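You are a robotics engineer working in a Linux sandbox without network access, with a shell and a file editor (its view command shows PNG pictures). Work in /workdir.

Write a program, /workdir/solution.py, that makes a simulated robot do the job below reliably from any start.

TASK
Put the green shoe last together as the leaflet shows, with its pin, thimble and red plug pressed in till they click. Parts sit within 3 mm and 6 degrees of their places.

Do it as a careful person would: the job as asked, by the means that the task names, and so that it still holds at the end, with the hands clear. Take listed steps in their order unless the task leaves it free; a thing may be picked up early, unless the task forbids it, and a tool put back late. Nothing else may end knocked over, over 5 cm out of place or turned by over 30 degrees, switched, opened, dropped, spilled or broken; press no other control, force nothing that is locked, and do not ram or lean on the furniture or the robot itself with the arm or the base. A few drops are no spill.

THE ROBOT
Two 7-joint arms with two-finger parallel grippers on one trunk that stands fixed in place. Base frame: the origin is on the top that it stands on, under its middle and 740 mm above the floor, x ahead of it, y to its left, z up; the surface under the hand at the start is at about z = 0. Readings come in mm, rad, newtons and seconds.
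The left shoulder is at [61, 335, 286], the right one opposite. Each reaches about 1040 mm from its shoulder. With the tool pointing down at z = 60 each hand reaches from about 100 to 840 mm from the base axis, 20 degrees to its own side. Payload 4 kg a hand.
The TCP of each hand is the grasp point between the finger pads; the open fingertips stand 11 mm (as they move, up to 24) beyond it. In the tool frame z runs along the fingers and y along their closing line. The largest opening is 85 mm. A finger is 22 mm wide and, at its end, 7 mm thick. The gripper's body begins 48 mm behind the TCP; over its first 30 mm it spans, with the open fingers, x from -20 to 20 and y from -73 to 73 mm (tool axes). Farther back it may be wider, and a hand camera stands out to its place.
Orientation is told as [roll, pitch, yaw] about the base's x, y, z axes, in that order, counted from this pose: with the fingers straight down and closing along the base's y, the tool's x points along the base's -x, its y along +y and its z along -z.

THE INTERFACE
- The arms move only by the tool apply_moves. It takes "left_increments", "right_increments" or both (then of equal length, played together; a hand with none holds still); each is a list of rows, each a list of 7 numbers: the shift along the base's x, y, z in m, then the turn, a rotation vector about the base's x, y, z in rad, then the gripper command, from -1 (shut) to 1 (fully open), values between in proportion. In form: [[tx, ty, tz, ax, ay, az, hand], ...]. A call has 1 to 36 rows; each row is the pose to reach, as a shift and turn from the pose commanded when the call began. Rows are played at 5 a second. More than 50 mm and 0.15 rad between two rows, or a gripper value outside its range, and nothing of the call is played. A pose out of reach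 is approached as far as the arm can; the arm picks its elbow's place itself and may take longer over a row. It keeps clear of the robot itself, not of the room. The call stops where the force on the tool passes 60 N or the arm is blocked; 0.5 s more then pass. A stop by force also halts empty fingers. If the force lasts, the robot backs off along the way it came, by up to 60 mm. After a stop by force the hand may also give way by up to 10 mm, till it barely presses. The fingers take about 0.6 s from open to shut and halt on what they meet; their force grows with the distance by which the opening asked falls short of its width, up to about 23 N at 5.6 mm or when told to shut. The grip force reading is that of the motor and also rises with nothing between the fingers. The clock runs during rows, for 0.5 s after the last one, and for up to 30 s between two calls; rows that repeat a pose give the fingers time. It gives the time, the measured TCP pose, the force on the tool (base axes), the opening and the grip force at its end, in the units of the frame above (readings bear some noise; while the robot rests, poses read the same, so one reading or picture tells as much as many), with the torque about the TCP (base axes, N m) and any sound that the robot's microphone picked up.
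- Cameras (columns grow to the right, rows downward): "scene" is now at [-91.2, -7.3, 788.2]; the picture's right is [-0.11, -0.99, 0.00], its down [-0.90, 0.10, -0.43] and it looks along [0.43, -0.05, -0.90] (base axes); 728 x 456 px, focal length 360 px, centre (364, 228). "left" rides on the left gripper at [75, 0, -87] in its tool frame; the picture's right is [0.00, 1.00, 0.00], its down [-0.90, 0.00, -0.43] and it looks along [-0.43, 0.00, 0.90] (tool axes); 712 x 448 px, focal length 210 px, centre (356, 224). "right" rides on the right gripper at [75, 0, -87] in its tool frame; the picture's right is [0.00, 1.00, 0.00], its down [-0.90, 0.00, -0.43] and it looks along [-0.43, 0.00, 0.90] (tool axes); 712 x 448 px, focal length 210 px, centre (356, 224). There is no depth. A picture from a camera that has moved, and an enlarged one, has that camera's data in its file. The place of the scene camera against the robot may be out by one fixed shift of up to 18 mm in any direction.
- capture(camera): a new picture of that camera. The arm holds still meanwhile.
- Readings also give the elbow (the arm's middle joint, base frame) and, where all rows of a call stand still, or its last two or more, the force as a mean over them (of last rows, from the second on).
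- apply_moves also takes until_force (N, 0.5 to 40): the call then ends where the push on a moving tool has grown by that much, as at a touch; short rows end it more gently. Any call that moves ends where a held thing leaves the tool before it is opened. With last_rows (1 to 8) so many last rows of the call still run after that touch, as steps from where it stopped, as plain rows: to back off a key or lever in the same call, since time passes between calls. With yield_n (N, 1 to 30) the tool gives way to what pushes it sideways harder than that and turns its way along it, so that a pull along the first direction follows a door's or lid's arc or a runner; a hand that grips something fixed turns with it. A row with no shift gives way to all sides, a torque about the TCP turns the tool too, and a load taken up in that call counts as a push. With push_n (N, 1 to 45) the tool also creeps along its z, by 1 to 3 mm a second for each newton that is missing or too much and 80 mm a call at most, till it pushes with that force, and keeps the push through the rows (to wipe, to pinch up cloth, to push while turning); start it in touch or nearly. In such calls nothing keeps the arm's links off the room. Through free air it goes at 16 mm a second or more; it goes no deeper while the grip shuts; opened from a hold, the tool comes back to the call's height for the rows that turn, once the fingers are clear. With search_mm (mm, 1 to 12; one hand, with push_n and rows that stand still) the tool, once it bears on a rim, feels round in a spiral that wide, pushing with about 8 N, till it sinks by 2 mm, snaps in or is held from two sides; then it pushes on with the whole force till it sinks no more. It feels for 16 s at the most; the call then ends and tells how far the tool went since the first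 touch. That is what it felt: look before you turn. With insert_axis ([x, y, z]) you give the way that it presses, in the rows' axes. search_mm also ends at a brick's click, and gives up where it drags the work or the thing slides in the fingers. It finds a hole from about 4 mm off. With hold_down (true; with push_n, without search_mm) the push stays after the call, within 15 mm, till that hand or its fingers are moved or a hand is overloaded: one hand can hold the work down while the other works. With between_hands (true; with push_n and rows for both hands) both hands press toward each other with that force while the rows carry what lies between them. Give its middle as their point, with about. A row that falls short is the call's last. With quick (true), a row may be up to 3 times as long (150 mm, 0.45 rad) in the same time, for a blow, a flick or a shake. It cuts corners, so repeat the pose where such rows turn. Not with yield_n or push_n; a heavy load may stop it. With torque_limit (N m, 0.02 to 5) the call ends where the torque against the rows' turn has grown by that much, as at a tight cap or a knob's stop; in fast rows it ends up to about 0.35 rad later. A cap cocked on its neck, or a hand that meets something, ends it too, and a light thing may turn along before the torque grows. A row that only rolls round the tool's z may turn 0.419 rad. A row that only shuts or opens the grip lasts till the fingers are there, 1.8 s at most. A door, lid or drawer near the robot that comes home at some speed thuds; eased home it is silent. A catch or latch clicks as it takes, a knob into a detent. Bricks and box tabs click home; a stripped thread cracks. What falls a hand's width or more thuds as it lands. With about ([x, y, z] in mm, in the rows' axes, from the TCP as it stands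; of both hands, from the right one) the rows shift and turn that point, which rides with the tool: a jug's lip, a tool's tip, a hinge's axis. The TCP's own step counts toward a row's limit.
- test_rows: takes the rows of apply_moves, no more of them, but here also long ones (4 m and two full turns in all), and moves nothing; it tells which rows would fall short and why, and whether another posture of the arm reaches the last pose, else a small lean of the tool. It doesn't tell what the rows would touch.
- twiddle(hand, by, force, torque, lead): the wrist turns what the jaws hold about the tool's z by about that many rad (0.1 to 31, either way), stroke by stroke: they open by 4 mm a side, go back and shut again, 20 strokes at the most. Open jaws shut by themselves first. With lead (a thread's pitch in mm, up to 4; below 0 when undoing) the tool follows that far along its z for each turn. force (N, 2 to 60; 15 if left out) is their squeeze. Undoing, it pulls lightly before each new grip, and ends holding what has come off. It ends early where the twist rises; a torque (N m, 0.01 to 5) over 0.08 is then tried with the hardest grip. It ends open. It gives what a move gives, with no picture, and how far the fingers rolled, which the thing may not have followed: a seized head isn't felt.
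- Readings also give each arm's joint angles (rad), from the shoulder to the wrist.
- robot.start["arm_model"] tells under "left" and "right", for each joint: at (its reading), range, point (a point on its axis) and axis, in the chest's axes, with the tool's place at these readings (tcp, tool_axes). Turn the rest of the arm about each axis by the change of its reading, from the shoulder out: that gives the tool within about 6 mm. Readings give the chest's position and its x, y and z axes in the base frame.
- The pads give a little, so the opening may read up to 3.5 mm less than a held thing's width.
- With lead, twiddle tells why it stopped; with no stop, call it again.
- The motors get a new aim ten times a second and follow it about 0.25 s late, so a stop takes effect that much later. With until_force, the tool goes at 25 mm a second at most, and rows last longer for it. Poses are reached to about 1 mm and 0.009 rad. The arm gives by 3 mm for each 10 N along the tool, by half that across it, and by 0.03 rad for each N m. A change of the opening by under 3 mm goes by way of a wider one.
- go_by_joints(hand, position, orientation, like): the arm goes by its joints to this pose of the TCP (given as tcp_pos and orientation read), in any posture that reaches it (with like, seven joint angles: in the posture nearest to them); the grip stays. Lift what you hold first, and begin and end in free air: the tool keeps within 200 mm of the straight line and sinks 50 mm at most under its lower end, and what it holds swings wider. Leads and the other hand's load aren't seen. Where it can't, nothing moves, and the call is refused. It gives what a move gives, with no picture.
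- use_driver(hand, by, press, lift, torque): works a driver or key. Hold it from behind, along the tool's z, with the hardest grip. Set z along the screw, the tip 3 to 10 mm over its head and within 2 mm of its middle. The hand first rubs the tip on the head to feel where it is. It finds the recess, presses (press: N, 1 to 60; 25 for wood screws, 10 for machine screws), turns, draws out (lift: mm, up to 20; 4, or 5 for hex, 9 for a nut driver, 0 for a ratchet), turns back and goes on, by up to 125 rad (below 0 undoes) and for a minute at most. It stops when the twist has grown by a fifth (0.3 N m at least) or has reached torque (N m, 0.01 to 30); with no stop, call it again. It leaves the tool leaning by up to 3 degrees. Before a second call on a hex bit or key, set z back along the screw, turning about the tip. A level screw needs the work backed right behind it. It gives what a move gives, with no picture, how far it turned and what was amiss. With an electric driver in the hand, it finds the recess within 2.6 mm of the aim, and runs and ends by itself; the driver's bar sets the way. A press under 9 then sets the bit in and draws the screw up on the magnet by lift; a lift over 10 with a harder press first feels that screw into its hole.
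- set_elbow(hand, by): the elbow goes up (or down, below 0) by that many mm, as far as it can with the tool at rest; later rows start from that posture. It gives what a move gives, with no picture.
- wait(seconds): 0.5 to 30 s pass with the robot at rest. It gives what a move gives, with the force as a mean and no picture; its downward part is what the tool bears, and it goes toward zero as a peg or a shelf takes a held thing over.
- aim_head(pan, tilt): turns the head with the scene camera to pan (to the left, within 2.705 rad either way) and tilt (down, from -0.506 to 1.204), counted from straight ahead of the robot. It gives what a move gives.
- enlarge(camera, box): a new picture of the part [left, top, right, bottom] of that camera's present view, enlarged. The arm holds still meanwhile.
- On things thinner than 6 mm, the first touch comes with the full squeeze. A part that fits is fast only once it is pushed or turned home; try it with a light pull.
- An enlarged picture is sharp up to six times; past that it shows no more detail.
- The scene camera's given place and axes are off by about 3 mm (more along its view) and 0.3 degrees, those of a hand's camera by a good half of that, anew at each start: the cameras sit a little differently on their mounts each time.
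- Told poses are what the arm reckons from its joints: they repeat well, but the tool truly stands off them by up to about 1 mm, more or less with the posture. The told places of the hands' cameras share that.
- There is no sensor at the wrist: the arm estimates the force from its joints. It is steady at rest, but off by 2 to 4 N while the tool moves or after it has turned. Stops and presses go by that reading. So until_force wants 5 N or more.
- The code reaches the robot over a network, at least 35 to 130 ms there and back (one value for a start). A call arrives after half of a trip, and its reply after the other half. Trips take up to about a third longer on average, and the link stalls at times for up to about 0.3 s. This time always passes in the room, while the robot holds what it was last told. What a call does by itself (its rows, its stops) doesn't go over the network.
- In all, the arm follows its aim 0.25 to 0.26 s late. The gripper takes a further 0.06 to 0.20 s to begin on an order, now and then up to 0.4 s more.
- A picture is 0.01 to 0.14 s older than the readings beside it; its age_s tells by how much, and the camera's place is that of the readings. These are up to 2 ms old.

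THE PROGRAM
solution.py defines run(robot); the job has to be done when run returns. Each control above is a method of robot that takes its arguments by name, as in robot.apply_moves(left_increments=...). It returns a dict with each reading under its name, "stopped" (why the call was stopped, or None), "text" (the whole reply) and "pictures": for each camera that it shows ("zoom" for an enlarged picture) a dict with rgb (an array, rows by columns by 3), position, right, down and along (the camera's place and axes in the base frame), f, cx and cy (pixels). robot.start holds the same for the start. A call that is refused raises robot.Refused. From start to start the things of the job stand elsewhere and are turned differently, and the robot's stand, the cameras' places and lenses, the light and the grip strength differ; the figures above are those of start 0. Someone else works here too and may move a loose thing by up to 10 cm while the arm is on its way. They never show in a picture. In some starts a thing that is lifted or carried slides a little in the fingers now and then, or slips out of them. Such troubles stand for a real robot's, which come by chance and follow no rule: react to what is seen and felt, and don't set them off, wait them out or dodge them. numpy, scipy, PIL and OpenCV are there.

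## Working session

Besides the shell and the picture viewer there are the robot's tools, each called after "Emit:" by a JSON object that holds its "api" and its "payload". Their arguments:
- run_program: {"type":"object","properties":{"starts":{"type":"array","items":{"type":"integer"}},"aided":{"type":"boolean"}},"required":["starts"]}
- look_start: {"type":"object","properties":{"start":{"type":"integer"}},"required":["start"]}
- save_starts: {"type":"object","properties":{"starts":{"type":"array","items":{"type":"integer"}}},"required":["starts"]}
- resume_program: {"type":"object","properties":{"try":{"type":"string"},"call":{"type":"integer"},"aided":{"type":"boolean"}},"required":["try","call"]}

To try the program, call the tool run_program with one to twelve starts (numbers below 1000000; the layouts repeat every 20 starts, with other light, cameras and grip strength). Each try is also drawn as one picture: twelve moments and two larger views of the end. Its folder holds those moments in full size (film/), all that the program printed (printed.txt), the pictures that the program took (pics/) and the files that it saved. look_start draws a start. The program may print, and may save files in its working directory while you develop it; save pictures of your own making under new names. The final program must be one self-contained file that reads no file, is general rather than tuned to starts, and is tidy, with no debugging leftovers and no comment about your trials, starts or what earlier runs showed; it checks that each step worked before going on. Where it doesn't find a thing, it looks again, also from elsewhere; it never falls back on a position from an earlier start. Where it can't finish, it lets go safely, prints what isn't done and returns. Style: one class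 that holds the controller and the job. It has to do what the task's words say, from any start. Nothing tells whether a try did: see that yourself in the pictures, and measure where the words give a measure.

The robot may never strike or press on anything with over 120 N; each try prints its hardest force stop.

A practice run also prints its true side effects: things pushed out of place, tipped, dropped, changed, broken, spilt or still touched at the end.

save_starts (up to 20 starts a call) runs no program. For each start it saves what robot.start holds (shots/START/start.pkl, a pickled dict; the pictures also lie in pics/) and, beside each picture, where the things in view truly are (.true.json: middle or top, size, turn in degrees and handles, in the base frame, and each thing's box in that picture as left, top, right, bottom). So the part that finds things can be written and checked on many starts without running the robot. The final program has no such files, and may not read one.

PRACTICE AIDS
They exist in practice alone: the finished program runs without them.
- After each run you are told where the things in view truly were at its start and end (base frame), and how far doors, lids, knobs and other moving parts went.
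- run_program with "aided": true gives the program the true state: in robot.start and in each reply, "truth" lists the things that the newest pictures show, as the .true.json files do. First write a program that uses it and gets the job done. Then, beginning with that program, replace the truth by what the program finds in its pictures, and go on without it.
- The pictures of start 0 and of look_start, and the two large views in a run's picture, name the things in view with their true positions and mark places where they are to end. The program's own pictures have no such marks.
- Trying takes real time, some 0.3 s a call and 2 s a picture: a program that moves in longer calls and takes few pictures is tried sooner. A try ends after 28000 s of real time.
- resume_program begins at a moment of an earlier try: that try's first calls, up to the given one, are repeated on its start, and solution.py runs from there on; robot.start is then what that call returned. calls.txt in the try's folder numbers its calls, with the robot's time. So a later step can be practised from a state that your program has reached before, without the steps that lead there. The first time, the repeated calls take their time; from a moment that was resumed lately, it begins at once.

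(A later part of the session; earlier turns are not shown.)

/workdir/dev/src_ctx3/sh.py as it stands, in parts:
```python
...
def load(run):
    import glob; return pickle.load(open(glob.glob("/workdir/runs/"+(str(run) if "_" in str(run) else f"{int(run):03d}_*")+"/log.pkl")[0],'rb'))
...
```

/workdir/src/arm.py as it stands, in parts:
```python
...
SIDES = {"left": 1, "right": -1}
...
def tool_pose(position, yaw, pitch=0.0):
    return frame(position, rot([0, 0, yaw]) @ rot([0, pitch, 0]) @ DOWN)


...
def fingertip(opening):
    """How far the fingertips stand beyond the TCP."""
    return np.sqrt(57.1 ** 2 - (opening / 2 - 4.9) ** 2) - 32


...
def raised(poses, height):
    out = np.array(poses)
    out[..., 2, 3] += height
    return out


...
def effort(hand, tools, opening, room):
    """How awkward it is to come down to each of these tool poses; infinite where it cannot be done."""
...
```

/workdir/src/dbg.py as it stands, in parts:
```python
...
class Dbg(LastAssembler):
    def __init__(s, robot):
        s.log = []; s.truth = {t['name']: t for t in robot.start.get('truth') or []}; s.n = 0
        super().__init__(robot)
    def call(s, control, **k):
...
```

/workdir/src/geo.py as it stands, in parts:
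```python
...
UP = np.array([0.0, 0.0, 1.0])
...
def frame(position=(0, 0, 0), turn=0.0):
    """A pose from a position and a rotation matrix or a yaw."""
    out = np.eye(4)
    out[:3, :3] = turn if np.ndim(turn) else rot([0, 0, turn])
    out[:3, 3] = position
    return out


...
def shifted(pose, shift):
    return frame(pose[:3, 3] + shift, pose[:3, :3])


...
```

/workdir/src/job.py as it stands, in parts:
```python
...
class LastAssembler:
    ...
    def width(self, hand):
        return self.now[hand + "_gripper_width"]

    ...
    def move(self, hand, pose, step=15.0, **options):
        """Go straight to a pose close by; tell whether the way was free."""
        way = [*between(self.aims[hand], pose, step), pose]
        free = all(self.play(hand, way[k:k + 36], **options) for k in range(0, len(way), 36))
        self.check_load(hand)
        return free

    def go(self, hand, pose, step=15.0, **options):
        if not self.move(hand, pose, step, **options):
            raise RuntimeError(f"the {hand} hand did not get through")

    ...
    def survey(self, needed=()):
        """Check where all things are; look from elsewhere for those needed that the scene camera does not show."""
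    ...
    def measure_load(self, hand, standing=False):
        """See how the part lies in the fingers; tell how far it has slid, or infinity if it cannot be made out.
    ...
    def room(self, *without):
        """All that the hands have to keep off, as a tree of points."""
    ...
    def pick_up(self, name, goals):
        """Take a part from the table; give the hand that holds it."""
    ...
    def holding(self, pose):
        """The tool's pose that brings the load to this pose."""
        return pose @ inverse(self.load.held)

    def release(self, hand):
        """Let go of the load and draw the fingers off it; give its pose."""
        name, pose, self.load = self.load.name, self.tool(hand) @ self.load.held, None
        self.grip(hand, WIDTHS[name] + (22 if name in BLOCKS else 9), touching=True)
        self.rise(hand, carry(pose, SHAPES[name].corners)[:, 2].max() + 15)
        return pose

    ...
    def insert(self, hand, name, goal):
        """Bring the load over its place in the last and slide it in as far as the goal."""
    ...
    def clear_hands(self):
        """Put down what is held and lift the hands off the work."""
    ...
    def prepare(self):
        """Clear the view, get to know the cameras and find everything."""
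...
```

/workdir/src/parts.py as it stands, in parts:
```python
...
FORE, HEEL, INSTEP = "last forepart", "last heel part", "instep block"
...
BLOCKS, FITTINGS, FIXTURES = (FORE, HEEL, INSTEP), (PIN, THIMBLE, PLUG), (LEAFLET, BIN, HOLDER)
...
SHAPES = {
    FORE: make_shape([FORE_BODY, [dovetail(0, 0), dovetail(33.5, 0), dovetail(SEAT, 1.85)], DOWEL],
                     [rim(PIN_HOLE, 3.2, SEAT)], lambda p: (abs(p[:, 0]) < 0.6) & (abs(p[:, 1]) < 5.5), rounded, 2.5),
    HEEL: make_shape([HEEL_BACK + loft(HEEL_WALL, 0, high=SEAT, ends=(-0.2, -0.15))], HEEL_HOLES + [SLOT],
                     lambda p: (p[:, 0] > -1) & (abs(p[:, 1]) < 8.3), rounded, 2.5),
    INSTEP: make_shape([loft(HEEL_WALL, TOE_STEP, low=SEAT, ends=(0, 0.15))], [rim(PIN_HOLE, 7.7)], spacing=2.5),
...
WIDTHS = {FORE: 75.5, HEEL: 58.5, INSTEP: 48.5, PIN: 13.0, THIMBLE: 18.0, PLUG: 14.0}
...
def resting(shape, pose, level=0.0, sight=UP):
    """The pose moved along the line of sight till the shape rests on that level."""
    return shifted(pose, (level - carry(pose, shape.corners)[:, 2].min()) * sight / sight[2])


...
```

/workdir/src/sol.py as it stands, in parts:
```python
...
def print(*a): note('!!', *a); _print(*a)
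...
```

View /tmp/a.png

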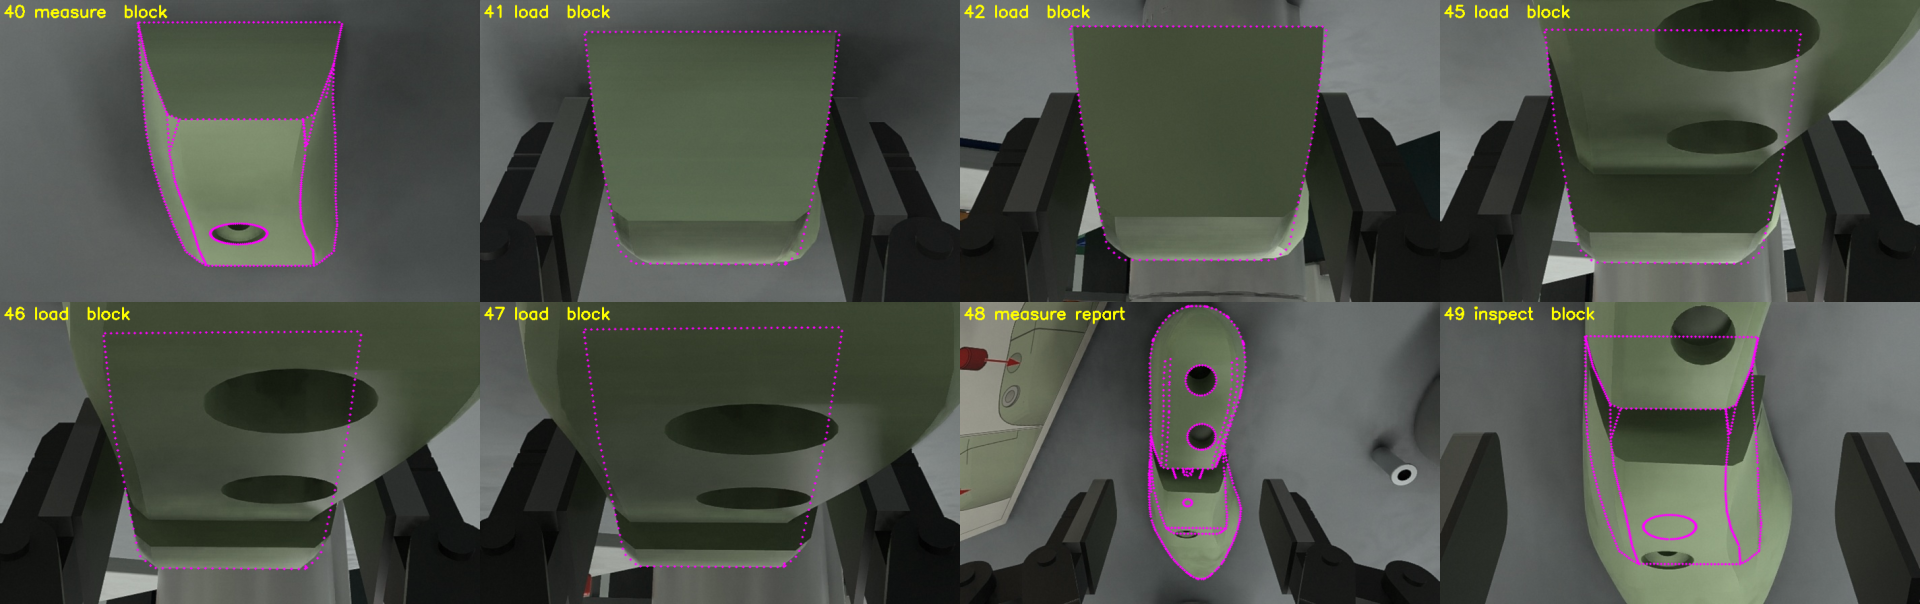

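View /tmp/s.png

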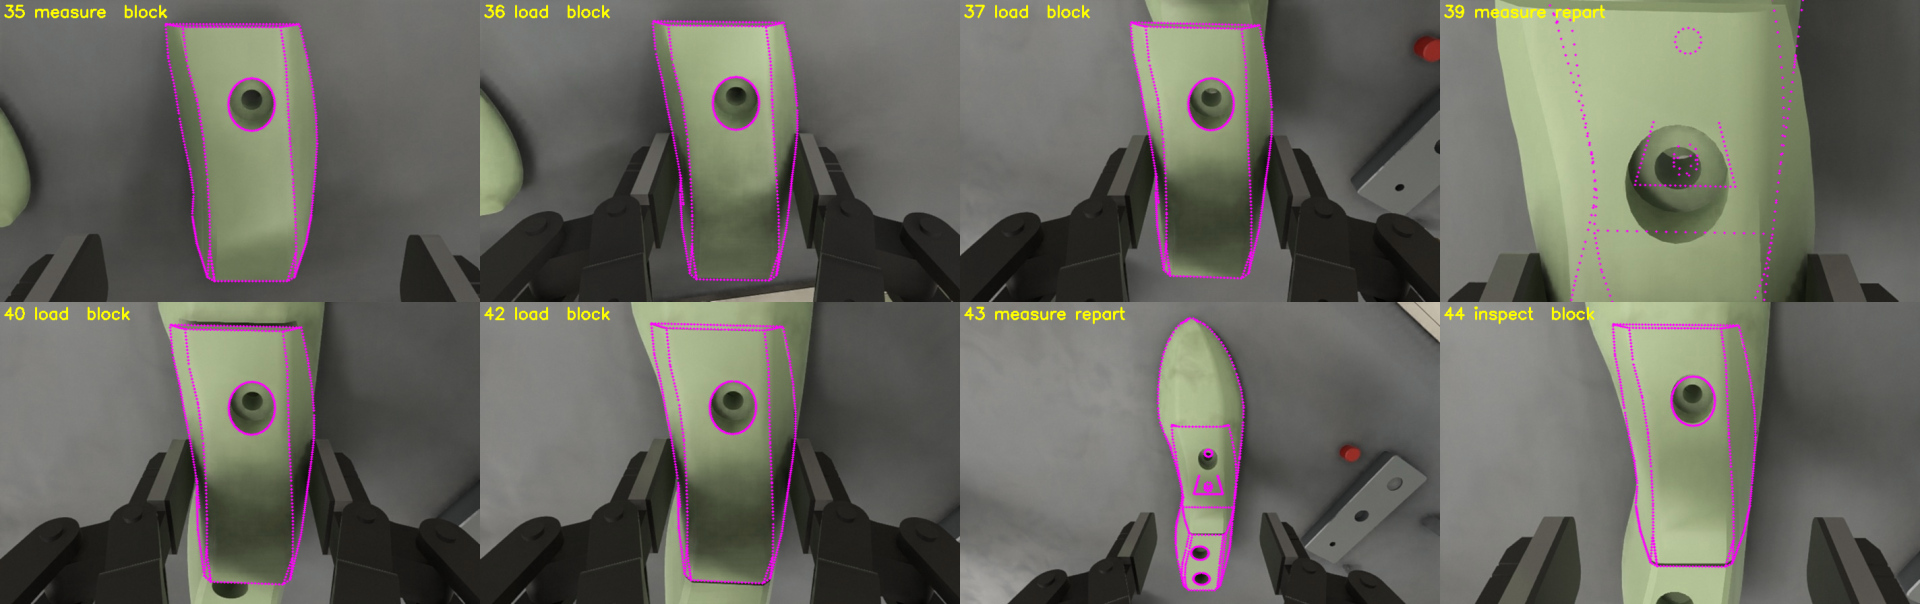

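```bash
cd /workdir/runs; for s in 54 57; do echo == $s; awk '/GRASP instep/{p=1} /GRASP lock/{p=0} p' 014_start$s/trace.txt | grep -v -E "find|measure" | cut -c1-150 | head -64; done
```

```text
== 54
[107] t=139.0 GRASP instep block left [170. 433.  24.] tilt -45.0 twist [-0.03] cpu 0.0
!! Trying again: the instep block is not between the fingers.
  [125/35] inspect l instep bl 0.44 moved [0.1 0.1 0.7] [0.8 0.1 0.1] at [200.6  31.8   0.8]
[139] t=188.0 GRASP instep block left [194. 506.  26.] tilt -15.0 twist [0.22] cpu 0.0
  [149/41] load l instep bl 0.90 moved [  1.6  -3.7 -16.2] [24.   5.8  0.1] at [194.  512.3 -44.5]
  [157/42] load l instep bl 0.87 moved [-0.5 -0.7  3.6] [3.1 2.8 2.6] at [196.9  33.5 110.1]
  [163/45] load l instep bl 0.81 moved [ 0.1  0.  -2.5] [-3.  -2.  -0.2] at [202.2  27.4   9.8]
  [166/46] load l instep bl 0.93 moved [-0.2 -0.  -0.7] [-1.4 -0.5  0.6] at [199.8  29.5   5.1]
  [166] slide left ['instep block', (0, 0), True, 1.9, 1.07] F [-1.1, 0.9, 3.2]
  [168/47] load l instep bl 0.83 moved [-0.3 -0.2  0.4] [-0.4 -0.1  1.1] at [199.5  29.6   5.7]
  [168] slide left ['instep block', (0, 0), True, 1.29, 5.7] F [0.2, 2.2, 14.8]
  [170/48] load l instep bl 0.84 moved [ 0.7 -1.4  4.9] [ 9.2  4.6 -1.9] at [195.8  38.8  16.9]
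  [173/49] load l instep bl 0.88 moved [ 0.2  0.2 -3.7] [-7.6 -4.   0.5] at [203.7  23.4   4.1]
  [173] slide left ['instep block', (0, 0), True, 9.52, 0.07] F [-1.2, -1.1, 5.8]
  [175/50] load l instep bl 0.84 moved [-0.1 -0.2  0.2] [0.6 0.2 0.5] at [200.4  29.2   6.3]
  [175] slide left ['instep block', (0, 0), True, 0.87, 6.28] F [2.4, 2.1, 15.6]
  [177/51] load l instep bl 0.91 moved [0.2 0.1 0.5] [ 0.6  0.4 -0.8] at [198.6  32.1  12.8]
  [180/52] load l instep bl 0.97 moved [ 0.7 -1.7  4. ] [ 7.3  4.1 -0.6] at [195.8  36.4  10.5]
  [180] slide left ['instep block', (0.9, 0), True, 9.71, 6.5] F [-1.0, -0.2, 7.0]
  [182/53] load l instep bl 0.81 moved [-0.6 -0.7  1.1] [1.4 0.6 2.7] at [198.7  30.8  13.2]
  [185/54] load l instep bl 0.88 moved [ 0.6  0.6 -1.1] [-1.2 -0.6 -2.5] at [201.3  28.6   6.5]
  [185] slide left ['instep block', (-0.9, 0), True, 3.13, 2.54] F [-0.1, -1.4, 7.4]
  [187/55] load l instep bl 0.91 moved [-0.3  0.8 -3.5] [-6.8 -3.8  0.6] at [202.2  24.8  10.3]
  [190/56] load l instep bl 0.86 moved [0.2 0.1 0.4] [ 0.6  0.2 -0.9] at [199.3  30.6   7.6]
  [190] slide left ['instep block', (0, 0.8), True, 1.35, 3.57] F [0.1, 0.1, 7.0]
  [192/57] load l instep bl 0.92 moved [-0.1 -0.1  0.2] [0.2 0.  0.5] at [199.8  31.3  12. ]
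  [195/58] load l instep bl 0.88 moved [-0.2 -0.1 -0. ] [-0.3 -0.   0.7] at [200.   30.2   7.4]
  [195] slide left ['instep block', (0, -0.8), True, 0.88, 3.41] F [-0.4, -0.1, 6.5]
  [197/59] load l instep bl 0.94 moved [-0.1 -0.1 -0.1] [-0.  -0.   0.4] at [198.6  31.5  11.9]
  [200/60] load l instep bl 0.89 moved [0.2 0.1 0.1] [ 0.4  0.2 -0.8] at [199.   32.2   7.8]
  [200] slide left ['instep block', (1.7, 0), True, 1.01, 3.8] F [0.5, 0.2, 6.9]
  [202/61] load l instep bl 0.92 moved [ 0.   0.1 -0.2] [-0.4 -0.2 -0.2] at [200.4  29.1  12.2]
  [205/62] load l instep bl 0.84 moved [ 0. -0.  0.] [ 0.3  0.2 -0.1] at [200.3  29.1   6.9]
  [205] slide left ['instep block', (-1.7, 0), True, 0.36, 2.91] F [-0.3, 0.8, 7.1]
  [207/63] load l instep bl 0.90 moved [-0.1  0.  -0.5] [-0.6 -0.3  0.2] at [198.7  30.8  12. ]
  [210/64] load l instep bl 0.89 moved [ 0.  -0.   0.6] [ 0.3  0.1 -0.1] at [198.6  31.1   7.8]
  [210] slide left ['instep block', (1, 1), True, 0.88, 3.79] F [0.8, -0.3, 5.7]
  [212/65] load l instep bl 0.91 moved [0.2 0.2 0.1] [-0.2 -0.1 -0.8] at [201.3  30.9  12.4]
  [215/66] load l instep bl 0.88 moved [-0.2 -0.2 -0.4] [0.4 0.2 0.9] at [200.9  30.2   7.3]
  [215] slide left ['instep block', (-1, -1), True, 0.91, 3.34] F [-0.6, 0.9, 7.3]
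  [217/67] load l instep bl 0.89 moved [-0.3 -0.2 -0. ] [-0.2 -0.1  1. ] at [199.8  31.4  12.2]
  [220/68] load l instep bl 0.84 moved [0.4 0.3 0.2] [ 0.1  0.1 -1.4] at [199.7  31.7   7.6]
  [220] slide left ['instep block', (1, -1), True, 1.61, 3.58] F [-0.9, 0.8, 7.2]
  [222/69] load l instep bl 0.87 moved [ 0.1  0.1 -0.4] [-0.2  0.  -0.2] at [200.1  29.2  12.1]
  [225/70] load l instep bl 0.89 moved [-0.2 -0.2  0.3] [-0.  -0.1  0.8] at [199.3  29.    7.3]
  [225] slide left ['instep block', (-1, 1), True, 0.89, 3.3] F [1.1, 0.2, 6.8]
!! Trying again: the instep block does not go in.
!! Trying again: the instep block is not between the fingers.
  [235/72] inspect l instep bl 0.35 moved [-0.  -0.1  0.2] [0.6 0.7 0.1] at [203.3  24.8   0.3]
[242] t=310.4 GRASP instep block right [ 355. -181.   25.] tilt 0.0 twist [-0.27] cpu 0.1
  [250/77] load r instep bl 0.94 moved [0.5 0.2 0. ] [-0.9 -0.2 -1.3] at [ 363.1 -180.8  -36. ]
!! Trying again: the instep block is not between the fingers.
  [257/79] inspect r instep bl 0.35 moved [ 0.  -0.  -0.8] [ 0.  -0.1 -0.3] at [204.5  23.9  -0.7]
[264] t=338.2 GRASP instep block right [ 358. -174.   25.] tilt 0.0 twist [-0.47] cpu 0.1
  [272/84] load r instep bl 0.91 moved [ 0.3 -0.4 -0. ] [ 0.   0.1 -0.5] at [ 366.2 -174.8  -36. ]
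  [278/85] load r instep bl 0.87 moved [ 0.1  1.1 -6.5] [-1.1  2.1 -1.7] at [202.4  23.3  56.1]
  [284/88] load r instep bl 0.86 moved [ 0.   0.1 -0.5] [ 0.1  0.1 -0. ] at [202.1  25.1  11.2]
  [287/89] load r instep bl 0.80 moved [ 0.  -0.   0.4] [-0.2 -0.1 -0. ] at [202.3  24.3   4.8]
  [287] slide right ['instep block', (0, 0), True, 0.59, 0.83] F [1.7, 0.6, 1.4]
  [289/90] load r instep bl 0.74 moved [-0.2 -0.2  0.1] [ 0.8 -0.4  0.3] at [202.9  25.5  -0.1]
  [289] slide right ['instep block', (0, 0), True, 0.73, -0.12] F [0.3, -0.2, 2.7]
  [294/92] inspect r instep bl 0.85 moved [-0.1  0.1 -1.4] [-0.   0.1 -0. ] at [202.6  24.9  -1.2]
== 57
[80] t=93.3 GRASP instep block left [282. 331.  26.] tilt -30.0 twist [-0.06] cpu 0.1
   >> 87 apply_moves ["stopped in row 11 (left hand): the force on the tool changed by as much as was asked; the commanded pose now lies on the row's 
!! Trying again: the left hand did not get through.
[95] t=112.7 GRASP instep block left [224. 354.  26.] tilt -30.0 twist [-0.07] cpu 0.0
  [104/35] load l instep bl 0.92 moved [ 1.2 -1.5 -0.1] [-0.  -0.1 -0. ] at [227.3 349.  -36.1]
!! Trying again: the instep block is not between the fingers.
  [112/37] inspect r instep bl 0.41 moved [0.1 0.2 0.7] [ 0.5 -0.3 -0.6] at [218.  -62.3   0.7]
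[119] t=147.6 GRASP instep block left [236. 342.  26.] tilt -30.0 twist [0.02] cpu 0.0
  [127/42] load l instep bl 0.91 moved [ 0.9 -1.4 -0.1] [-0.1 -0.1 -0.1] at [237.8 337.3 -36.1]
!! Trying again: the instep block is not between the fingers.
  [134/44] inspect r instep bl 0.43 moved [0.1 0.  0.7] [-0.  -0.1 -0.3] at [218.1 -63.    0.7]
[140] t=179.5 GRASP instep block left [243. 330.  26.] tilt -30.0 twist [0.06] cpu 0.0
  [148/49] load l instep bl 0.91 moved [ 0.7 -1.3 -0.1] [-0.1 -0.   0.3] at [243.5 325.2 -36.1]
!! Trying again: the instep block is not between the fingers.
  [154/51] inspect l instep bl 0.43 moved [-0.1  0.3  0.8] [ 0.5 -0.2 -0.3] at [218.4 -62.4   0.8]
[161] t=208.4 GRASP instep block left [247. 317.  26.] tilt -30.0 twist [0.09] cpu 0.0
  [169/56] load l instep bl 0.91 moved [ 0.6 -1.1 -0. ] [-0.1 -0.1  0.2] at [247.4 312.  -36. ]
!! Trying again: the instep block is not between the fingers.
  [175/58] inspect l instep bl 0.46 moved [0.  0.1 1.4] [ 0.2 -0.1 -0.3] at [218.4 -62.5   1.3]
[182] t=236.9 GRASP instep block left [245. 299.  26.] tilt -15.0 twist [0.11] cpu 0.0
  [190/63] load l instep bl 0.92 moved [-0.1 -0.9 -0.1] [-0.1  0.1  0.2] at [248.5 299.4 -36. ]
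  [193/64] load l instep bl 0.83 moved [-0.9  1.1 -3.3] [-0.2  0.1  0.3] at [217.7 -61.8  76.5]
  [199/67] load l instep bl 0.85 moved [-0.1  0.1  0.4] [-0.6 -0.3  0.2] at [218.2 -63.5  12.5]
  [202/68] load l instep bl 0.80 moved [ 0.1 -0.  -0.7] [0.3 0.3 0. ] at [217.4 -63.6   3.7]
  [202] slide left ['instep block', (0, 0), True, 1.03, -0.33] F [-1.1, 1.3, 0.6]
  [204/69] load l instep bl 0.84 moved [ 0.  -0.2  0.3] [ 0.7  0.6 -0.7] at [217.  -63.7   0. ]
  [204] slide left ['instep block', (0, 0), True, 1.03, 0.02] F [-0.4, -1.0, 1.2]
  [209/71] inspect l instep bl 0.58 moved [ 0.1 -0.2  1.1] [-0.3  0.4  0.1] at [217.5 -64.2   1.1]
  [213/73] inspect l instep bl 0.57 moved [-0.  -0.2  1. ] [-0.2  0.6  0. ] at [217.2 -64.2   1. ]
!! Trying again: neither hand can get at the instep block.
!! Trying again: neither hand can get at the instep block.
!! Trying again: neither hand can get at the instep block.
!! Not in place: instep block, lock pin, steel thimble, size plug.
!! DONE 1 t 333.4 calls 280 cpu 56
```

```bash
cd /workdir/runs; for s in 55 52 56; do echo == $s; awk '/GRASP/{p=1} /GRASP lock/{p=0} p' 014_start$s/trace.txt | grep -v -E "find|measure" | cut -c1-170 | head -44; done; cd ../src;  python3 sh.py 014_start57 "[33,34,35,41,42,62,63,64]" 4 480
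```

```text
== 55
[39] t=23.0 GRASP last heel part left [369. 121.  44.] tilt 0.0 twist [-0.06] cpu 0.1
  [48/15] load l last heel 0.97 moved [ 0.4  0.5 -0. ] [-0.1  0.1  0.1] at [419.4  78.6  -0. ]
  [53/16] load l last heel 0.41 moved [ 0.2  0.2 -0.7] [ 0.4  1.7 -2.4] at [322.3 -28.2  62.7]
!! Trying again: the last heel part cannot be made out in the fingers.
!! Trying again: the last heel part is not between the fingers.
  [59/18] inspect l last heel 0.41 moved [ 0.  -0.1 20.5] [0.6 0.6 0.7] at [315.2 -37.   20.5]
  [66] stand left [37.11, 5.26] F [0.3, 0.2, -0.2]
[66] t=79.5 GRASP last forepart left [285. -75.  20.] tilt -0.0 twist [-1.3] cpu 0.2
  [76/23] load l last fore 0.95 moved [-0.1  0.2 -0. ] [0.5 0.3 0.1] at [315.5 -36.8   0.2]
  [79/24] load l last fore 0.97 moved [ 1.   0.6 -0.1] [-0.1 -0.5 -0.2] at [231.1 -59.4  29.6]
[90] t=116.3 GRASP last heel part left [382.  16.  44.] tilt -0.0 twist [-1.58] cpu 0.1
  [99/28] load l last heel 0.93 moved [-0.   0.3 -0. ] [0.1 0.1 0. ] at [332.6 -27.   -0. ]
  [104/29] load l last heel 0.97 moved [ 1.2 -0.3 -7.7] [ 0.  -0.2  0.8] at [231.2 -58.5  54.3]
  [109/32] load l last heel 0.97 moved [-0.  -0.1  0.2] [ 0.1 -0.2 -0.1] at [230.  -59.7  39.7]
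  [112/33] load l last heel 0.95 moved [-0.  -0.   0.1] [ 0.  0. -0.] at [229.5 -59.5  31. ]
  [112] slide left ['last heel part', (0, 0), True, 0.15, -0.03] F [0.0, -0.2, -2.6]
  [114/34] load l last heel 0.98 moved [ 0.   0.1 -0.1] [-0.1  0.2  0.1] at [230.  -60.2  -0. ]
  [114] slide left ['last heel part', (0, 0), True, 0.33, -0.01] F [-0.6, -0.2, 2.0]
  [120/36] inspect l last heel 0.96 moved [-0.1 -0.   0.2] [0.1 0.2 0.6] at [229.9 -60.2   0.1]
[127] t=161.4 GRASP instep block left [228. 250.  26.] tilt -15.0 twist [0.] cpu 0.0
  [135/40] load l instep bl 0.85 moved [-0.6  0.7  0.2] [-1.5 -0.3  0.5] at [229.3 246.4 -35.9]
!! Trying again: the instep block is not between the fingers.
  [142/42] inspect l instep bl 0.45 moved [ 0.1 -0.  -0. ] [-0.1 -0.1 -0.4] at [230.8 -61.    0.5]
[149] t=188.4 GRASP instep block left [229. 255.  26.] tilt -15.0 twist [-0.06] cpu 0.0
!! Trying again: the instep block is not where it was seen.
  [157/48] inspect l instep bl 0.51 moved [ 0.2  0.  -0.1] [ 0.1 -0.2 -0.3] at [230.3 -60.9   0.4]
[165] t=207.1 GRASP instep block left [163. 283.  26.] tilt -30.0 twist [0.] cpu 0.0
  [173/53] load l instep bl 0.84 moved [-0.7 -0.2  0.2] [-0.4 -0.4 -0.1] at [159.1 282.9 -35.9]
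  [177/54] load l instep bl 0.88 moved [-0.1 -0.1  0.2] [0.5 0.2 0.1] at [228.7 -60.6  97.6]
!! Trying again: the instep block is not between the fingers.
  [185/58] inspect l instep bl 0.50 moved [0.3 0.1 0.4] [ 0.2 -0.5 -0.2] at [230.4 -60.3   0.9]
!! Trying again: neither hand can get at the instep block.
!! Trying again: neither hand can get at the instep block.
!! Trying again: neither hand can get at the instep block.
!! Trying again: neither hand can get at the instep block.
!! Trying again: neither hand can get at the instep block.
!! Trying again: neither hand can get at the instep block.
!! Not in place: instep block, lock pin, steel thimble, size plug.
!! DONE 1 t 243.7 calls 222 cpu 51
== 52
[41] t=25.1 GRASP last forepart right [295. -40.  20.] tilt -0.0 twist [0.34] cpu 0.2
  [50/15] load r last fore 0.92 moved [-0.8 -0.3 -0. ] [ 0.9 -0.1 -0.1] at [283.7 -86.2  -0.8]
  [53/16] load r last fore 0.95 moved [ 0.2 -0.  -0.8] [-0.1  0.9 -0.2] at [259.7 -30.2  29.2]
[63] t=79.0 GRASP last heel part left [380. 263.  44.] tilt 0.0 twist [-2.47] cpu 0.1
  [73/20] load l last heel 0.95 moved [0.4 0.2 0. ] [-0.   0.1  0. ] at [318.6 237.3   0.1]
  [79/21] load l last heel 0.97 moved [-1.2  0.3 -0. ] [-0.2 -0.1  0. ] at [258.  -29.4  61.6]
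  [84/24] load l last heel 0.97 moved [ 0.1  0.  -3. ] [0.3 0.  0.6] at [260.  -29.5  36.4]
  [87/25] load l last heel 0.95 moved [-0.   0.1  0.3] [-0.1  0.2  0.2] at [260.5 -29.9  31.2]
  [87] slide left ['last heel part', (0, 0), True, 0.52, 0.19] F [3.8, -0.5, -2.5]
  [89/26] load l last heel 0.95 moved [-0.  -0.  -0.4] [ 0.1  0.1 -0.1] at [260.6 -30.5   0. ]
  [89] slide left ['last heel part', (0, 0), True, 0.52, 0.01] F [-0.3, -0.1, 3.0]
  [94/28] inspect l last heel 0.93 moved [0.  0.5 0.5] [-0.1  0.3 -0.2] at [260.8 -30.9   0.3]
[100] t=125.1 GRASP instep block right [285. 126.  25.] tilt 0.0 twist [-1.01] cpu 0.0
  [109/32] load r instep bl 0.89 moved [-0.2 -0.3 -0.2] [-0.4  0.4 -0.4] at [293.3 127.9 -36.1]
  [113/33] load r instep bl 0.44 moved [  4.8  -1.3 -11.7] [ 2.9 16.3 -5.7] at [249.3 -27.9  54.9]
!! Trying again: the instep block cannot be made out in the fingers.
  [115/34] load r instep bl 0.49 moved [  2.9   3.9 -22.3] [-21.2   7.5   2.3] at [345.1 127.7 -22. ]
   >> 116 apply_moves ["stopped in row 4 (right hand): the force on the tool changed by as much as was asked; the commanded pose now lies on the row's line, as far along 
[125] t=160.8 GRASP instep block right [345. 137.  25.] tilt -0.0 twist [0.01] cpu 0.1
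  [134/38] load r instep bl 0.88 moved [ 0.7 -0.5 -0.2] [-0.7 -0.  -0.5] at [350.7 141.2 -35.9]
  [137/39] load r instep bl 0.83 moved [ 0.2  0.4 -1.5] [-0.9  0.6  0.4] at [259.8 -31.7  61.2]
  [143/42] load r instep bl 0.85 moved [-0.2 -0.2  0.6] [ 0.4 -0.9 -0.1] at [262.  -30.   12.5]
  [146/43] load r instep bl 0.79 moved [-0.3  0.2  0.2] [-0.8 -1.1  0. ] at [262.9 -30.7   4.8]
  [146] slide right ['instep block', (0, 0), True, 1.1, 0.84] F [1.0, -0.1, -0.2]
  [148/44] load r instep bl 0.81 moved [ 0.5  0.1 -0.5] [-0.9  2.3 -0.3] at [259.8 -31.   -0.2]
  [148] slide right ['instep block', (0, 0), True, 2.39, -0.2] F [-1.3, -1.1, 2.1]
  [153/46] inspect r instep bl 0.57 moved [0.1 0.1 0.5] [ 0.  -0.2 -0.4] at [261.9 -30.    1. ]
  [157/48] inspect r instep bl 0.67 moved [ 0.2  0.1 -1.6] [ 0.2 -0.  -0.6] at [261.6 -29.8  -1.1]
[211] t=249.8 GRASP steel thimble left [ 292. -143.   50.] tilt 0.0 twist [0.08] cpu 0.5
  [220/71] load l steel thi 0.92 moved [-0.7 -0.3 -0. ] [ 1.5 -1.6  0.1] at [ 290.3 -143.3   -0. ]
  [225/72] load l steel thi 0.95 moved [-0.  -0.  -0.6] [0.  0.1 0.6] at [171.7  -6.1  97.7]
  [230/75] load l steel thi 0.94 moved [0.1 0.1 0.2] [-0.1 -0.2 -0.8] at [179.  -25.9  81.2]
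  [233/76] load l steel thi 0.96 moved [ 0.1 -0.2  0.2] [-0.6 -0.3 -0.4] at [179.7 -26.5  73.7]
  [233] slide left ['steel thimble', (0, 0), True, 0.45, 0.67] F [-1.3, 1.4, -0.3]
  [235/77] load l steel thi 0.94 moved [-0.2  0.1 -0.5] [0.4 0.8 0.5] at [179.3 -25.9  54.9]
  [235] slide left ['steel thimble', (0, 0), True, 0.72, -0.11] F [0.9, -0.5, -0.4]
  [241/80] inspect l steel thi 0.92 moved [-0.1 -0.1  1.3] [ 0.1 -0.4 -0. ] at [179.8 -26.8  49.4]
   >> 244 apply_moves ['heard: snap'] STOPPED: None w 0.0 85.2
  [244] press left ['steel thimble', 5, -0.24] F [-0.3, 3.0, 12.5]
  [249/83] inspect l steel thi 0.87 moved [-0.  -0.   0.4] [-0.1 -0.  -0. ] at [179.6 -26.6  48.6]
[256] t=298.2 GRASP size plug left [ 153. -222.   32.] tilt 0.0 twist [0.32] cpu 0.2
  [265/87] load l size plug 0.97 moved [-0.8 -0.4  0. ] [ 1.1 -1.2  0.7] at [ 150.3 -223.1    0. ]
  [269/88] load l size plug 0.98 moved [-0.1 -0.2  0.5] [-0.4  0.1  0.3] at [191.  -14.8  98.8]
  [274/91] load l size plug 0.97 moved [0.1 0.2 0.5] [-0.3 -0.3  0. ] at [209.7 -25.1  81.9]
== 56
[40] t=23.6 GRASP last heel part left [307.  97.  44.] tilt 0.0 twist [-1.04] cpu 0.1
  [49/16] load l last heel 0.96 moved [ 1.2 -0.2  0.1] [-0.1  0.2  0. ] at [292.   32.4   0.2]
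!! Trying again: the last heel part is not between the fingers.
  [56/18] inspect l last heel 0.30 moved [ 0. -0. -0.] [ 0.   0.1 -0. ] at [ 313.3 -118.5   -0. ]
[64] t=78.6 GRASP last heel part left [310.  44.  44.] tilt 0.0 twist [-0.82] cpu 0.1
  [72/24] load l last heel 0.97 moved [ 1.4 -0.3  0.1] [-0.3 -0.1  0.3] at [303.7 -21.5   0.3]
  [76/25] load l last heel 0.98 moved [0.1 0.1 0. ] [0.2 0.2 0.2] at [ 313.1 -118.2   62.3]
  [81/28] load l last heel 0.97 moved [-0.  -0.1  0. ] [-0.1 -0.1 -0.1] at [ 313.1 -117.5   39.3]
  [83/29] load l last heel 0.93 moved [-0.1  0.   0.5] [ 0.2 -0.3 -0.2] at [ 313.5 -117.8   30.7]
  [83] slide left ['last heel part', (0, 0), True, 0.77, -0.25] F [0.6, -0.3, -2.0]
  [85/30] load l last heel 0.99 moved [ 0.3 -0.1 -4.3] [-0.1  0.3  1. ] at [ 314.3 -118.2    0.4]
  [85] slide left ['last heel part', (0, 0), True, 4.59, 0.37] F [-2.2, 2.4, 10.6]
  [91/32] inspect l last heel 0.97 moved [-0.5  0.2  0.6] [-0.1 -0.   0.9] at [ 314.1 -118.4    0.7]
[98] t=122.1 GRASP instep block left [178.  -4.  25.] tilt 0.0 twist [-1.18] cpu 0.1
  [107/37] load l instep bl 0.92 moved [ 0.3 -0.7  0. ] [ 0.3  0.4 -0.5] at [173.8  -9.9 -36. ]
  [112/38] load l instep bl 0.81 moved [-0.1 -0.1 -0.1] [ 0.3  0.  -0.1] at [ 313.7 -118.3   62.2]
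  [118/41] load l instep bl 0.81 moved [-0.1 -0.2  0.2] [ 0.7 -0.4 -0.3] at [ 313.7 -118.2   12.1]
  [121/42] load l instep bl 0.74 moved [-0.1  0.4  0.1] [-1.5 -0.4 -0.2] at [ 315.1 -120.3    5.6]
  [121] slide left ['instep block', (0, 0), True, 1.34, 1.63] F [0.3, 0.7, 3.6]
  [123/43] load l instep bl 0.83 moved [ 0.1 -0.4 -0.3] [ 1.6  0.6 -0.4] at [ 313.1 -116.9    0.5]
  [123] slide left ['instep block', (0, 0), True, 1.63, 0.53] F [-0.2, 1.5, 4.6]
  [128/45] inspect l instep bl 0.77 moved [-0.3 -0.3  1.7] [ 0.   0.  -0.5] at [ 313.1 -118.4    1.7]
[180] t=220.8 GRASP steel thimble right [ 227. -235.   52.] tilt -15.0 twist [-0.01] cpu 0.2
  [188/66] load r steel thi 0.95 moved [-0.1 -0.1 -0.1] [-0.7  0.1  0.4] at [ 227.7 -233.4   -0.1]
  [191/67] load r steel thi 0.94 moved [-0.5  0.2 -0.1] [0.1 0.8 2.6] at [300.7 -52.5 115.9]
  [196/70] load r steel thi 0.94 moved [ 0.2 -0.2  0.3] [ 0.1 -0.  -2.7] at [316.2 -36.4  80.9]
  [199/71] load r steel thi 0.94 moved [ 0.   0.3 -0.5] [ 0.5 -0.4  1.5] at [315.9 -35.9  72.9]
  [199] slide right ['steel thimble', (0, 0), True, 0.72, -0.14] F [1.6, -1.4, 1.0]
  [201/72] load r steel thi 0.99 moved [ 0.2 -0.1  0.4] [ 0.  -0.2 -1.8] at [315.6 -35.9  53.4]
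  [201] slide right ['steel thimble', (0, 0), True, 0.62, 0.45] F [1.1, 0.0, -1.1]
  [207/75] inspect r steel thi 0.98 moved [-0.1  0.1  1.4] [-0.  -0.3 -0. ] at [316.1 -36.2  49.4]
   >> 210 apply_moves ['heard: snap'] STOPPED: None w 85.2 0.0
  [210] press right ['steel thimble', 5, 0.11] F [-1.0, -2.0, 10.8]
  [215/78] inspect r steel thi 0.94 moved [-0. -0.  0.] [ 0.3 -0.2 -0. ] at [316.1 -36.1  48. ]
[220] t=267.2 GRASP size plug right [ 428. -316.   32.] tilt 0.0 twist [0.66] cpu 0.2
  [228/82] load r size plug 0.96 moved [-0.   0.1  0. ] [-0.1  0.1  0.4] at [ 428.4 -315.1    0. ]
  [232/83] load r size plug 0.95 moved [ 0.  -0.1  0.3] [0.1 0.3 0.1] at [304.1 -79.2  98.2]
  [237/86] load r size plug 0.98 moved [-0.   0.1  0.1] [-0.3 -0.9  0.9] at [318.  -65.1  81.1]
  [240/87] load r size plug 0.93 moved [ 0.1  0.  -0.4] [ 1.2  0.2 -1.5] at [317.9 -64.7  74.4]
  [240] slide right ['size plug', (0, 0), True, 0.53, 1.44] F [-2.3, -1.3, 7.0]
  [242/88] load r size plug 0.98 moved [-0.1  0.  -0.1] [-1.2 -0.6  1.2] at [317.9 -64.9  73.9]
  [242] slide right ['size plug', (0, 0), True, 0.42, 1.4] F [0.8, -0.8, 4.0]
  [248/91] inspect r size plug 0.91 moved [0.1 0.  6. ] [-0.6  0.3 -0. ] at [317.6 -64.7  73.5]
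   >> 251 apply_moves ['heard: snap'] STOPPED: None w 85.2 0.0
```

View /tmp/s.png

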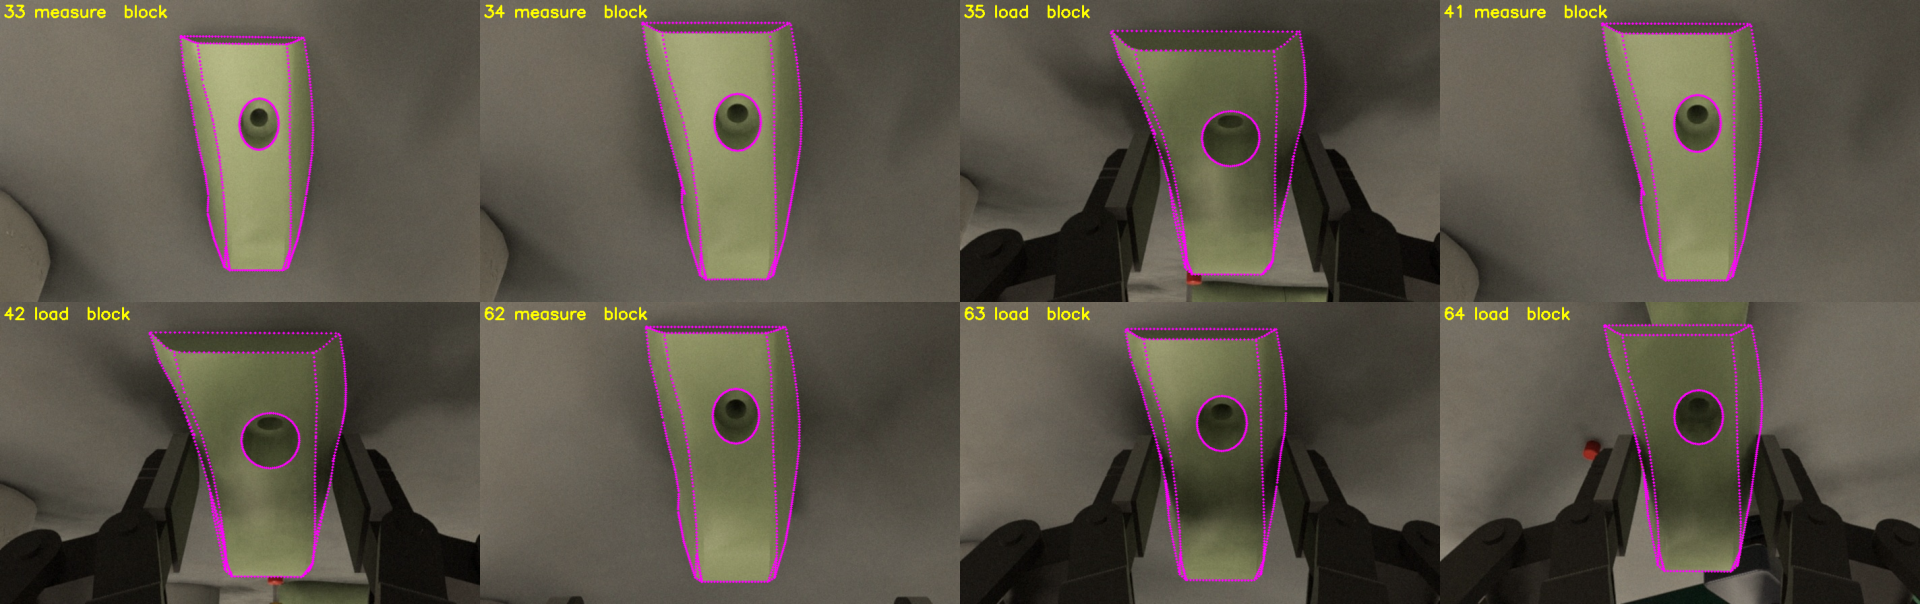

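```bash
cd /workdir/runs; for s in 54 55 56 57; do echo == $s; grep -B1 -E ">>.*(left the tool|changed by)|not between" 014_start$s/trace.txt | cut -c1-110 | grep -v "^--"; done; python3 - <<'E'
import sys; sys.path.insert(0,'/workdir/src')
from sh import *
for r in ('014_start57','014_start55','014_start54','014_start52','013_start46','014_start56'):
    L=load(r)
    print(r,[(k,l['name'][:9],round(l['w'],1)) for k,l in enumerate(L) if l['tag'].startswith('load') and l['name'] in BLOCKS][:24])
E
```

```text
== 54
  [113/33] measure l instep bl 0.83 moved [0.  0.1 0. ] [-0. -0. -0.] at [180.4 408.8 -36. ]
!! Trying again: the instep block is not between the fingers.
!! Trying again: the instep block does not go in.
   >> 229 apply_moves ['heard: thud', 'stopped in row 13 (left hand): the held thing left the tool; the comman
!! Trying again: the instep block is not between the fingers.
  [250/77] load r instep bl 0.94 moved [0.5 0.2 0. ] [-0.9 -0.2 -1.3] at [ 363.1 -180.8  -36. ]
   >> 252 apply_moves ['stopped in row 6 (right hand): the held thing left the tool; the commanded pose is now
!! Trying again: the instep block is not between the fingers.
== 55
!! Trying again: the last heel part cannot be made out in the fingers.
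   >> 54 apply_moves ['stopped in row 1 (left hand): the held thing left the tool; the commanded pose is now t
!! Trying again: the last heel part is not between the fingers.
  [135/40] load l instep bl 0.85 moved [-0.6  0.7  0.2] [-1.5 -0.3  0.5] at [229.3 246.4 -35.9]
   >> 137 apply_moves ['stopped in row 4 (left hand): the held thing left the tool; the commanded pose is now 
!! Trying again: the instep block is not between the fingers.
  [179/56] measure l last fore 0.86 moved [ 0.   0.1 -0. ] [0.  0.  0.1] at [229.5 -60.1   0.5]
   >> 180 apply_moves ['stopped in row 9 (left hand): the held thing left the tool; the commanded pose is now 
!! Trying again: the instep block is not between the fingers.
== 56
  [49/16] load l last heel 0.96 moved [ 1.2 -0.2  0.1] [-0.1  0.2  0. ] at [292.   32.4   0.2]
   >> 51 apply_moves ['stopped in row 7 (left hand): the held thing left the tool; the commanded pose is now t
!! Trying again: the last heel part is not between the fingers.
== 57
  [85/30] measure l instep bl 0.91 moved [-0.5 -0.2  0. ] [-0. -0. -0.] at [283.2 327.5 -36. ]
   >> 87 apply_moves ["stopped in row 11 (left hand): the force on the tool changed by as much as was asked; t
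  [104/35] load l instep bl 0.92 moved [ 1.2 -1.5 -0.1] [-0.  -0.1 -0. ] at [227.3 349.  -36.1]
!! Trying again: the instep block is not between the fingers.
  [127/42] load l instep bl 0.91 moved [ 0.9 -1.4 -0.1] [-0.1 -0.1 -0.1] at [237.8 337.3 -36.1]
   >> 128 apply_moves ['stopped in row 6 (left hand): the held thing left the tool; the commanded pose is now 
!! Trying again: the instep block is not between the fingers.
  [148/49] load l instep bl 0.91 moved [ 0.7 -1.3 -0.1] [-0.1 -0.   0.3] at [243.5 325.2 -36.1]
   >> 149 apply_moves ['stopped in row 6 (left hand): the held thing left the tool; the commanded pose is now 
!! Trying again: the instep block is not between the fingers.
  [169/56] load l instep bl 0.91 moved [ 0.6 -1.1 -0. ] [-0.1 -0.1  0.2] at [247.4 312.  -36. ]
!! Trying again: the instep block is not between the fingers.
014_start57 [(19, 'last heel', 55.3), (20, 'last heel', 55.3), (23, 'last heel', 55.3), (24, 'last heel', 55.3), (25, 'last heel', 55.3), (35, 'instep bl', 45.8), (42, 'instep bl', 46.5), (49, 'instep bl', 46.5), (56, 'instep bl', 45.8), (63, 'instep bl', 46.5), (64, 'instep bl', 44.1), (67, 'instep bl', 44.1), (68, 'instep bl', 44.1), (69, 'instep bl', 44.1)]
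014_start55 [(15, 'last heel', 55.2), (16, 'last heel', 0.0), (23, 'last fore', 74.1), (24, 'last fore', 74.1), (28, 'last heel', 55.2), (29, 'last heel', 53.3), (32, 'last heel', 53.3), (33, 'last heel', 53.3), (34, 'last heel', 53.3), (40, 'instep bl', 46.8), (53, 'instep bl', 48.7), (54, 'instep bl', 48.7)]
014_start54 [(17, 'last fore', 73.5), (18, 'last fore', 73.5), (22, 'last heel', 55.7), (23, 'last heel', 54.0), (26, 'last heel', 54.0), (27, 'last heel', 54.0), (28, 'last heel', 54.0), (41, 'instep bl', 47.1), (42, 'instep bl', 47.1), (45, 'instep bl', 47.1), (46, 'instep bl', 47.1), (47, 'instep bl', 47.1), (48, 'instep bl', 47.1), (49, 'instep bl', 47.1), (50, 'instep bl', 47.1), (51, 'instep bl', 47.1), (52, 'instep bl', 47.1), (53, 'instep bl', 47.1), (54, 'instep bl', 47.1), (55, 'instep bl', 47.1), (56, 'instep bl', 47.1), (57, 'instep bl', 47.1), (58, 'instep bl', 47.1), (59, 'instep bl', 47.1)]
014_start52 [(15, 'last fore', 74.0), (16, 'last fore', 74.0), (20, 'last heel', 55.6), (21, 'last heel', 55.6), (24, 'last heel', 54.4), (25, 'last heel', 54.4), (26, 'last heel', 54.4), (32, 'instep bl', 47.2), (33, 'instep bl', 32.0), (34, 'instep bl', 32.0), (38, 'instep bl', 47.6), (39, 'instep bl', 47.6), (42, 'instep bl', 47.6), (43, 'instep bl', 47.2), (44, 'instep bl', 46.8)]
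013_start46 [(17, 'last fore', 72.8), (18, 'last fore', 72.8), (22, 'last heel', 49.9)]
014_start56 [(16, 'last heel', 55.2), (24, 'last heel', 55.6), (25, 'last heel', 55.6), (28, 'last heel', 55.6), (29, 'last heel', 55.6), (30, 'last heel', 54.4), (37, 'instep bl', 47.6), (38, 'instep bl', 47.6), (41, 'instep bl', 47.6), (42, 'instep bl', 47.6), (43, 'instep bl', 47.2)]
```

```bash
cd /workdir/src; cat > x2.py <<'E'

class Exp(Dbg):
    def plan_grasp(s, name, goals): return s.hand, s.hold
    def run(s):
        s.prepare()
        s.hand = 'left'
        for name, point, pitches in ((INSTEP, (-8, 0, 39), (0, 0, -30, -30, 20)), (INSTEP, (-17, 0, 38), (0, 0, -30, -30, 20))):
          for pitch in np.radians(pitches):
            try:
                s.clear_hands()
                s.survey([name])
                ways = [tool_pose(np.array(point) + UP * 8 * abs(np.sin(pitch)), yaw, pitch) @ frame((0, 0, -fingertip(WIDTHS[name]))) for yaw in (0, np.pi)]
                opts = [(effort(h, (s.poses[name] @ w)[None], 78, s.room(name))[0], h, k) for h in SIDES for k, w in enumerate(ways)]
                c, s.hand, k = min(opts); s.hold = ways[k]
                if not np.isfinite(c): print('skip', point, np.degrees(pitch).round()); continue
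                start = s.poses[name]; out = []
                s.pick_up(name, None); out.append(round(s.width(s.hand), 1))
                for d in ((0, 30, 10), (0, -30, -10)):
                    s.go(s.hand, shifted(s.aims[s.hand], d), 4); out.append(round(s.width(s.hand), 1))
                s.measure_load(s.hand)
                s.move(s.hand, s.holding(raised(start, 0.5)), 4, until_force=10)
                s.poses[name] = resting(SHAPES[name], s.release(s.hand))
                print('ok', point, np.degrees(pitch).round(), k, out)
            except RuntimeError as e: print('FAIL', point, np.degrees(pitch).round(), k, e)
Dbg = Exp
E
cat geo.py parts.py arm.py job.py dbg.py x2.py > ../solution.py; sed -i 's/super().__init__(robot)/LastAssembler.__init__(s, robot)/' ../solution.py
```

```text
(no output)
```

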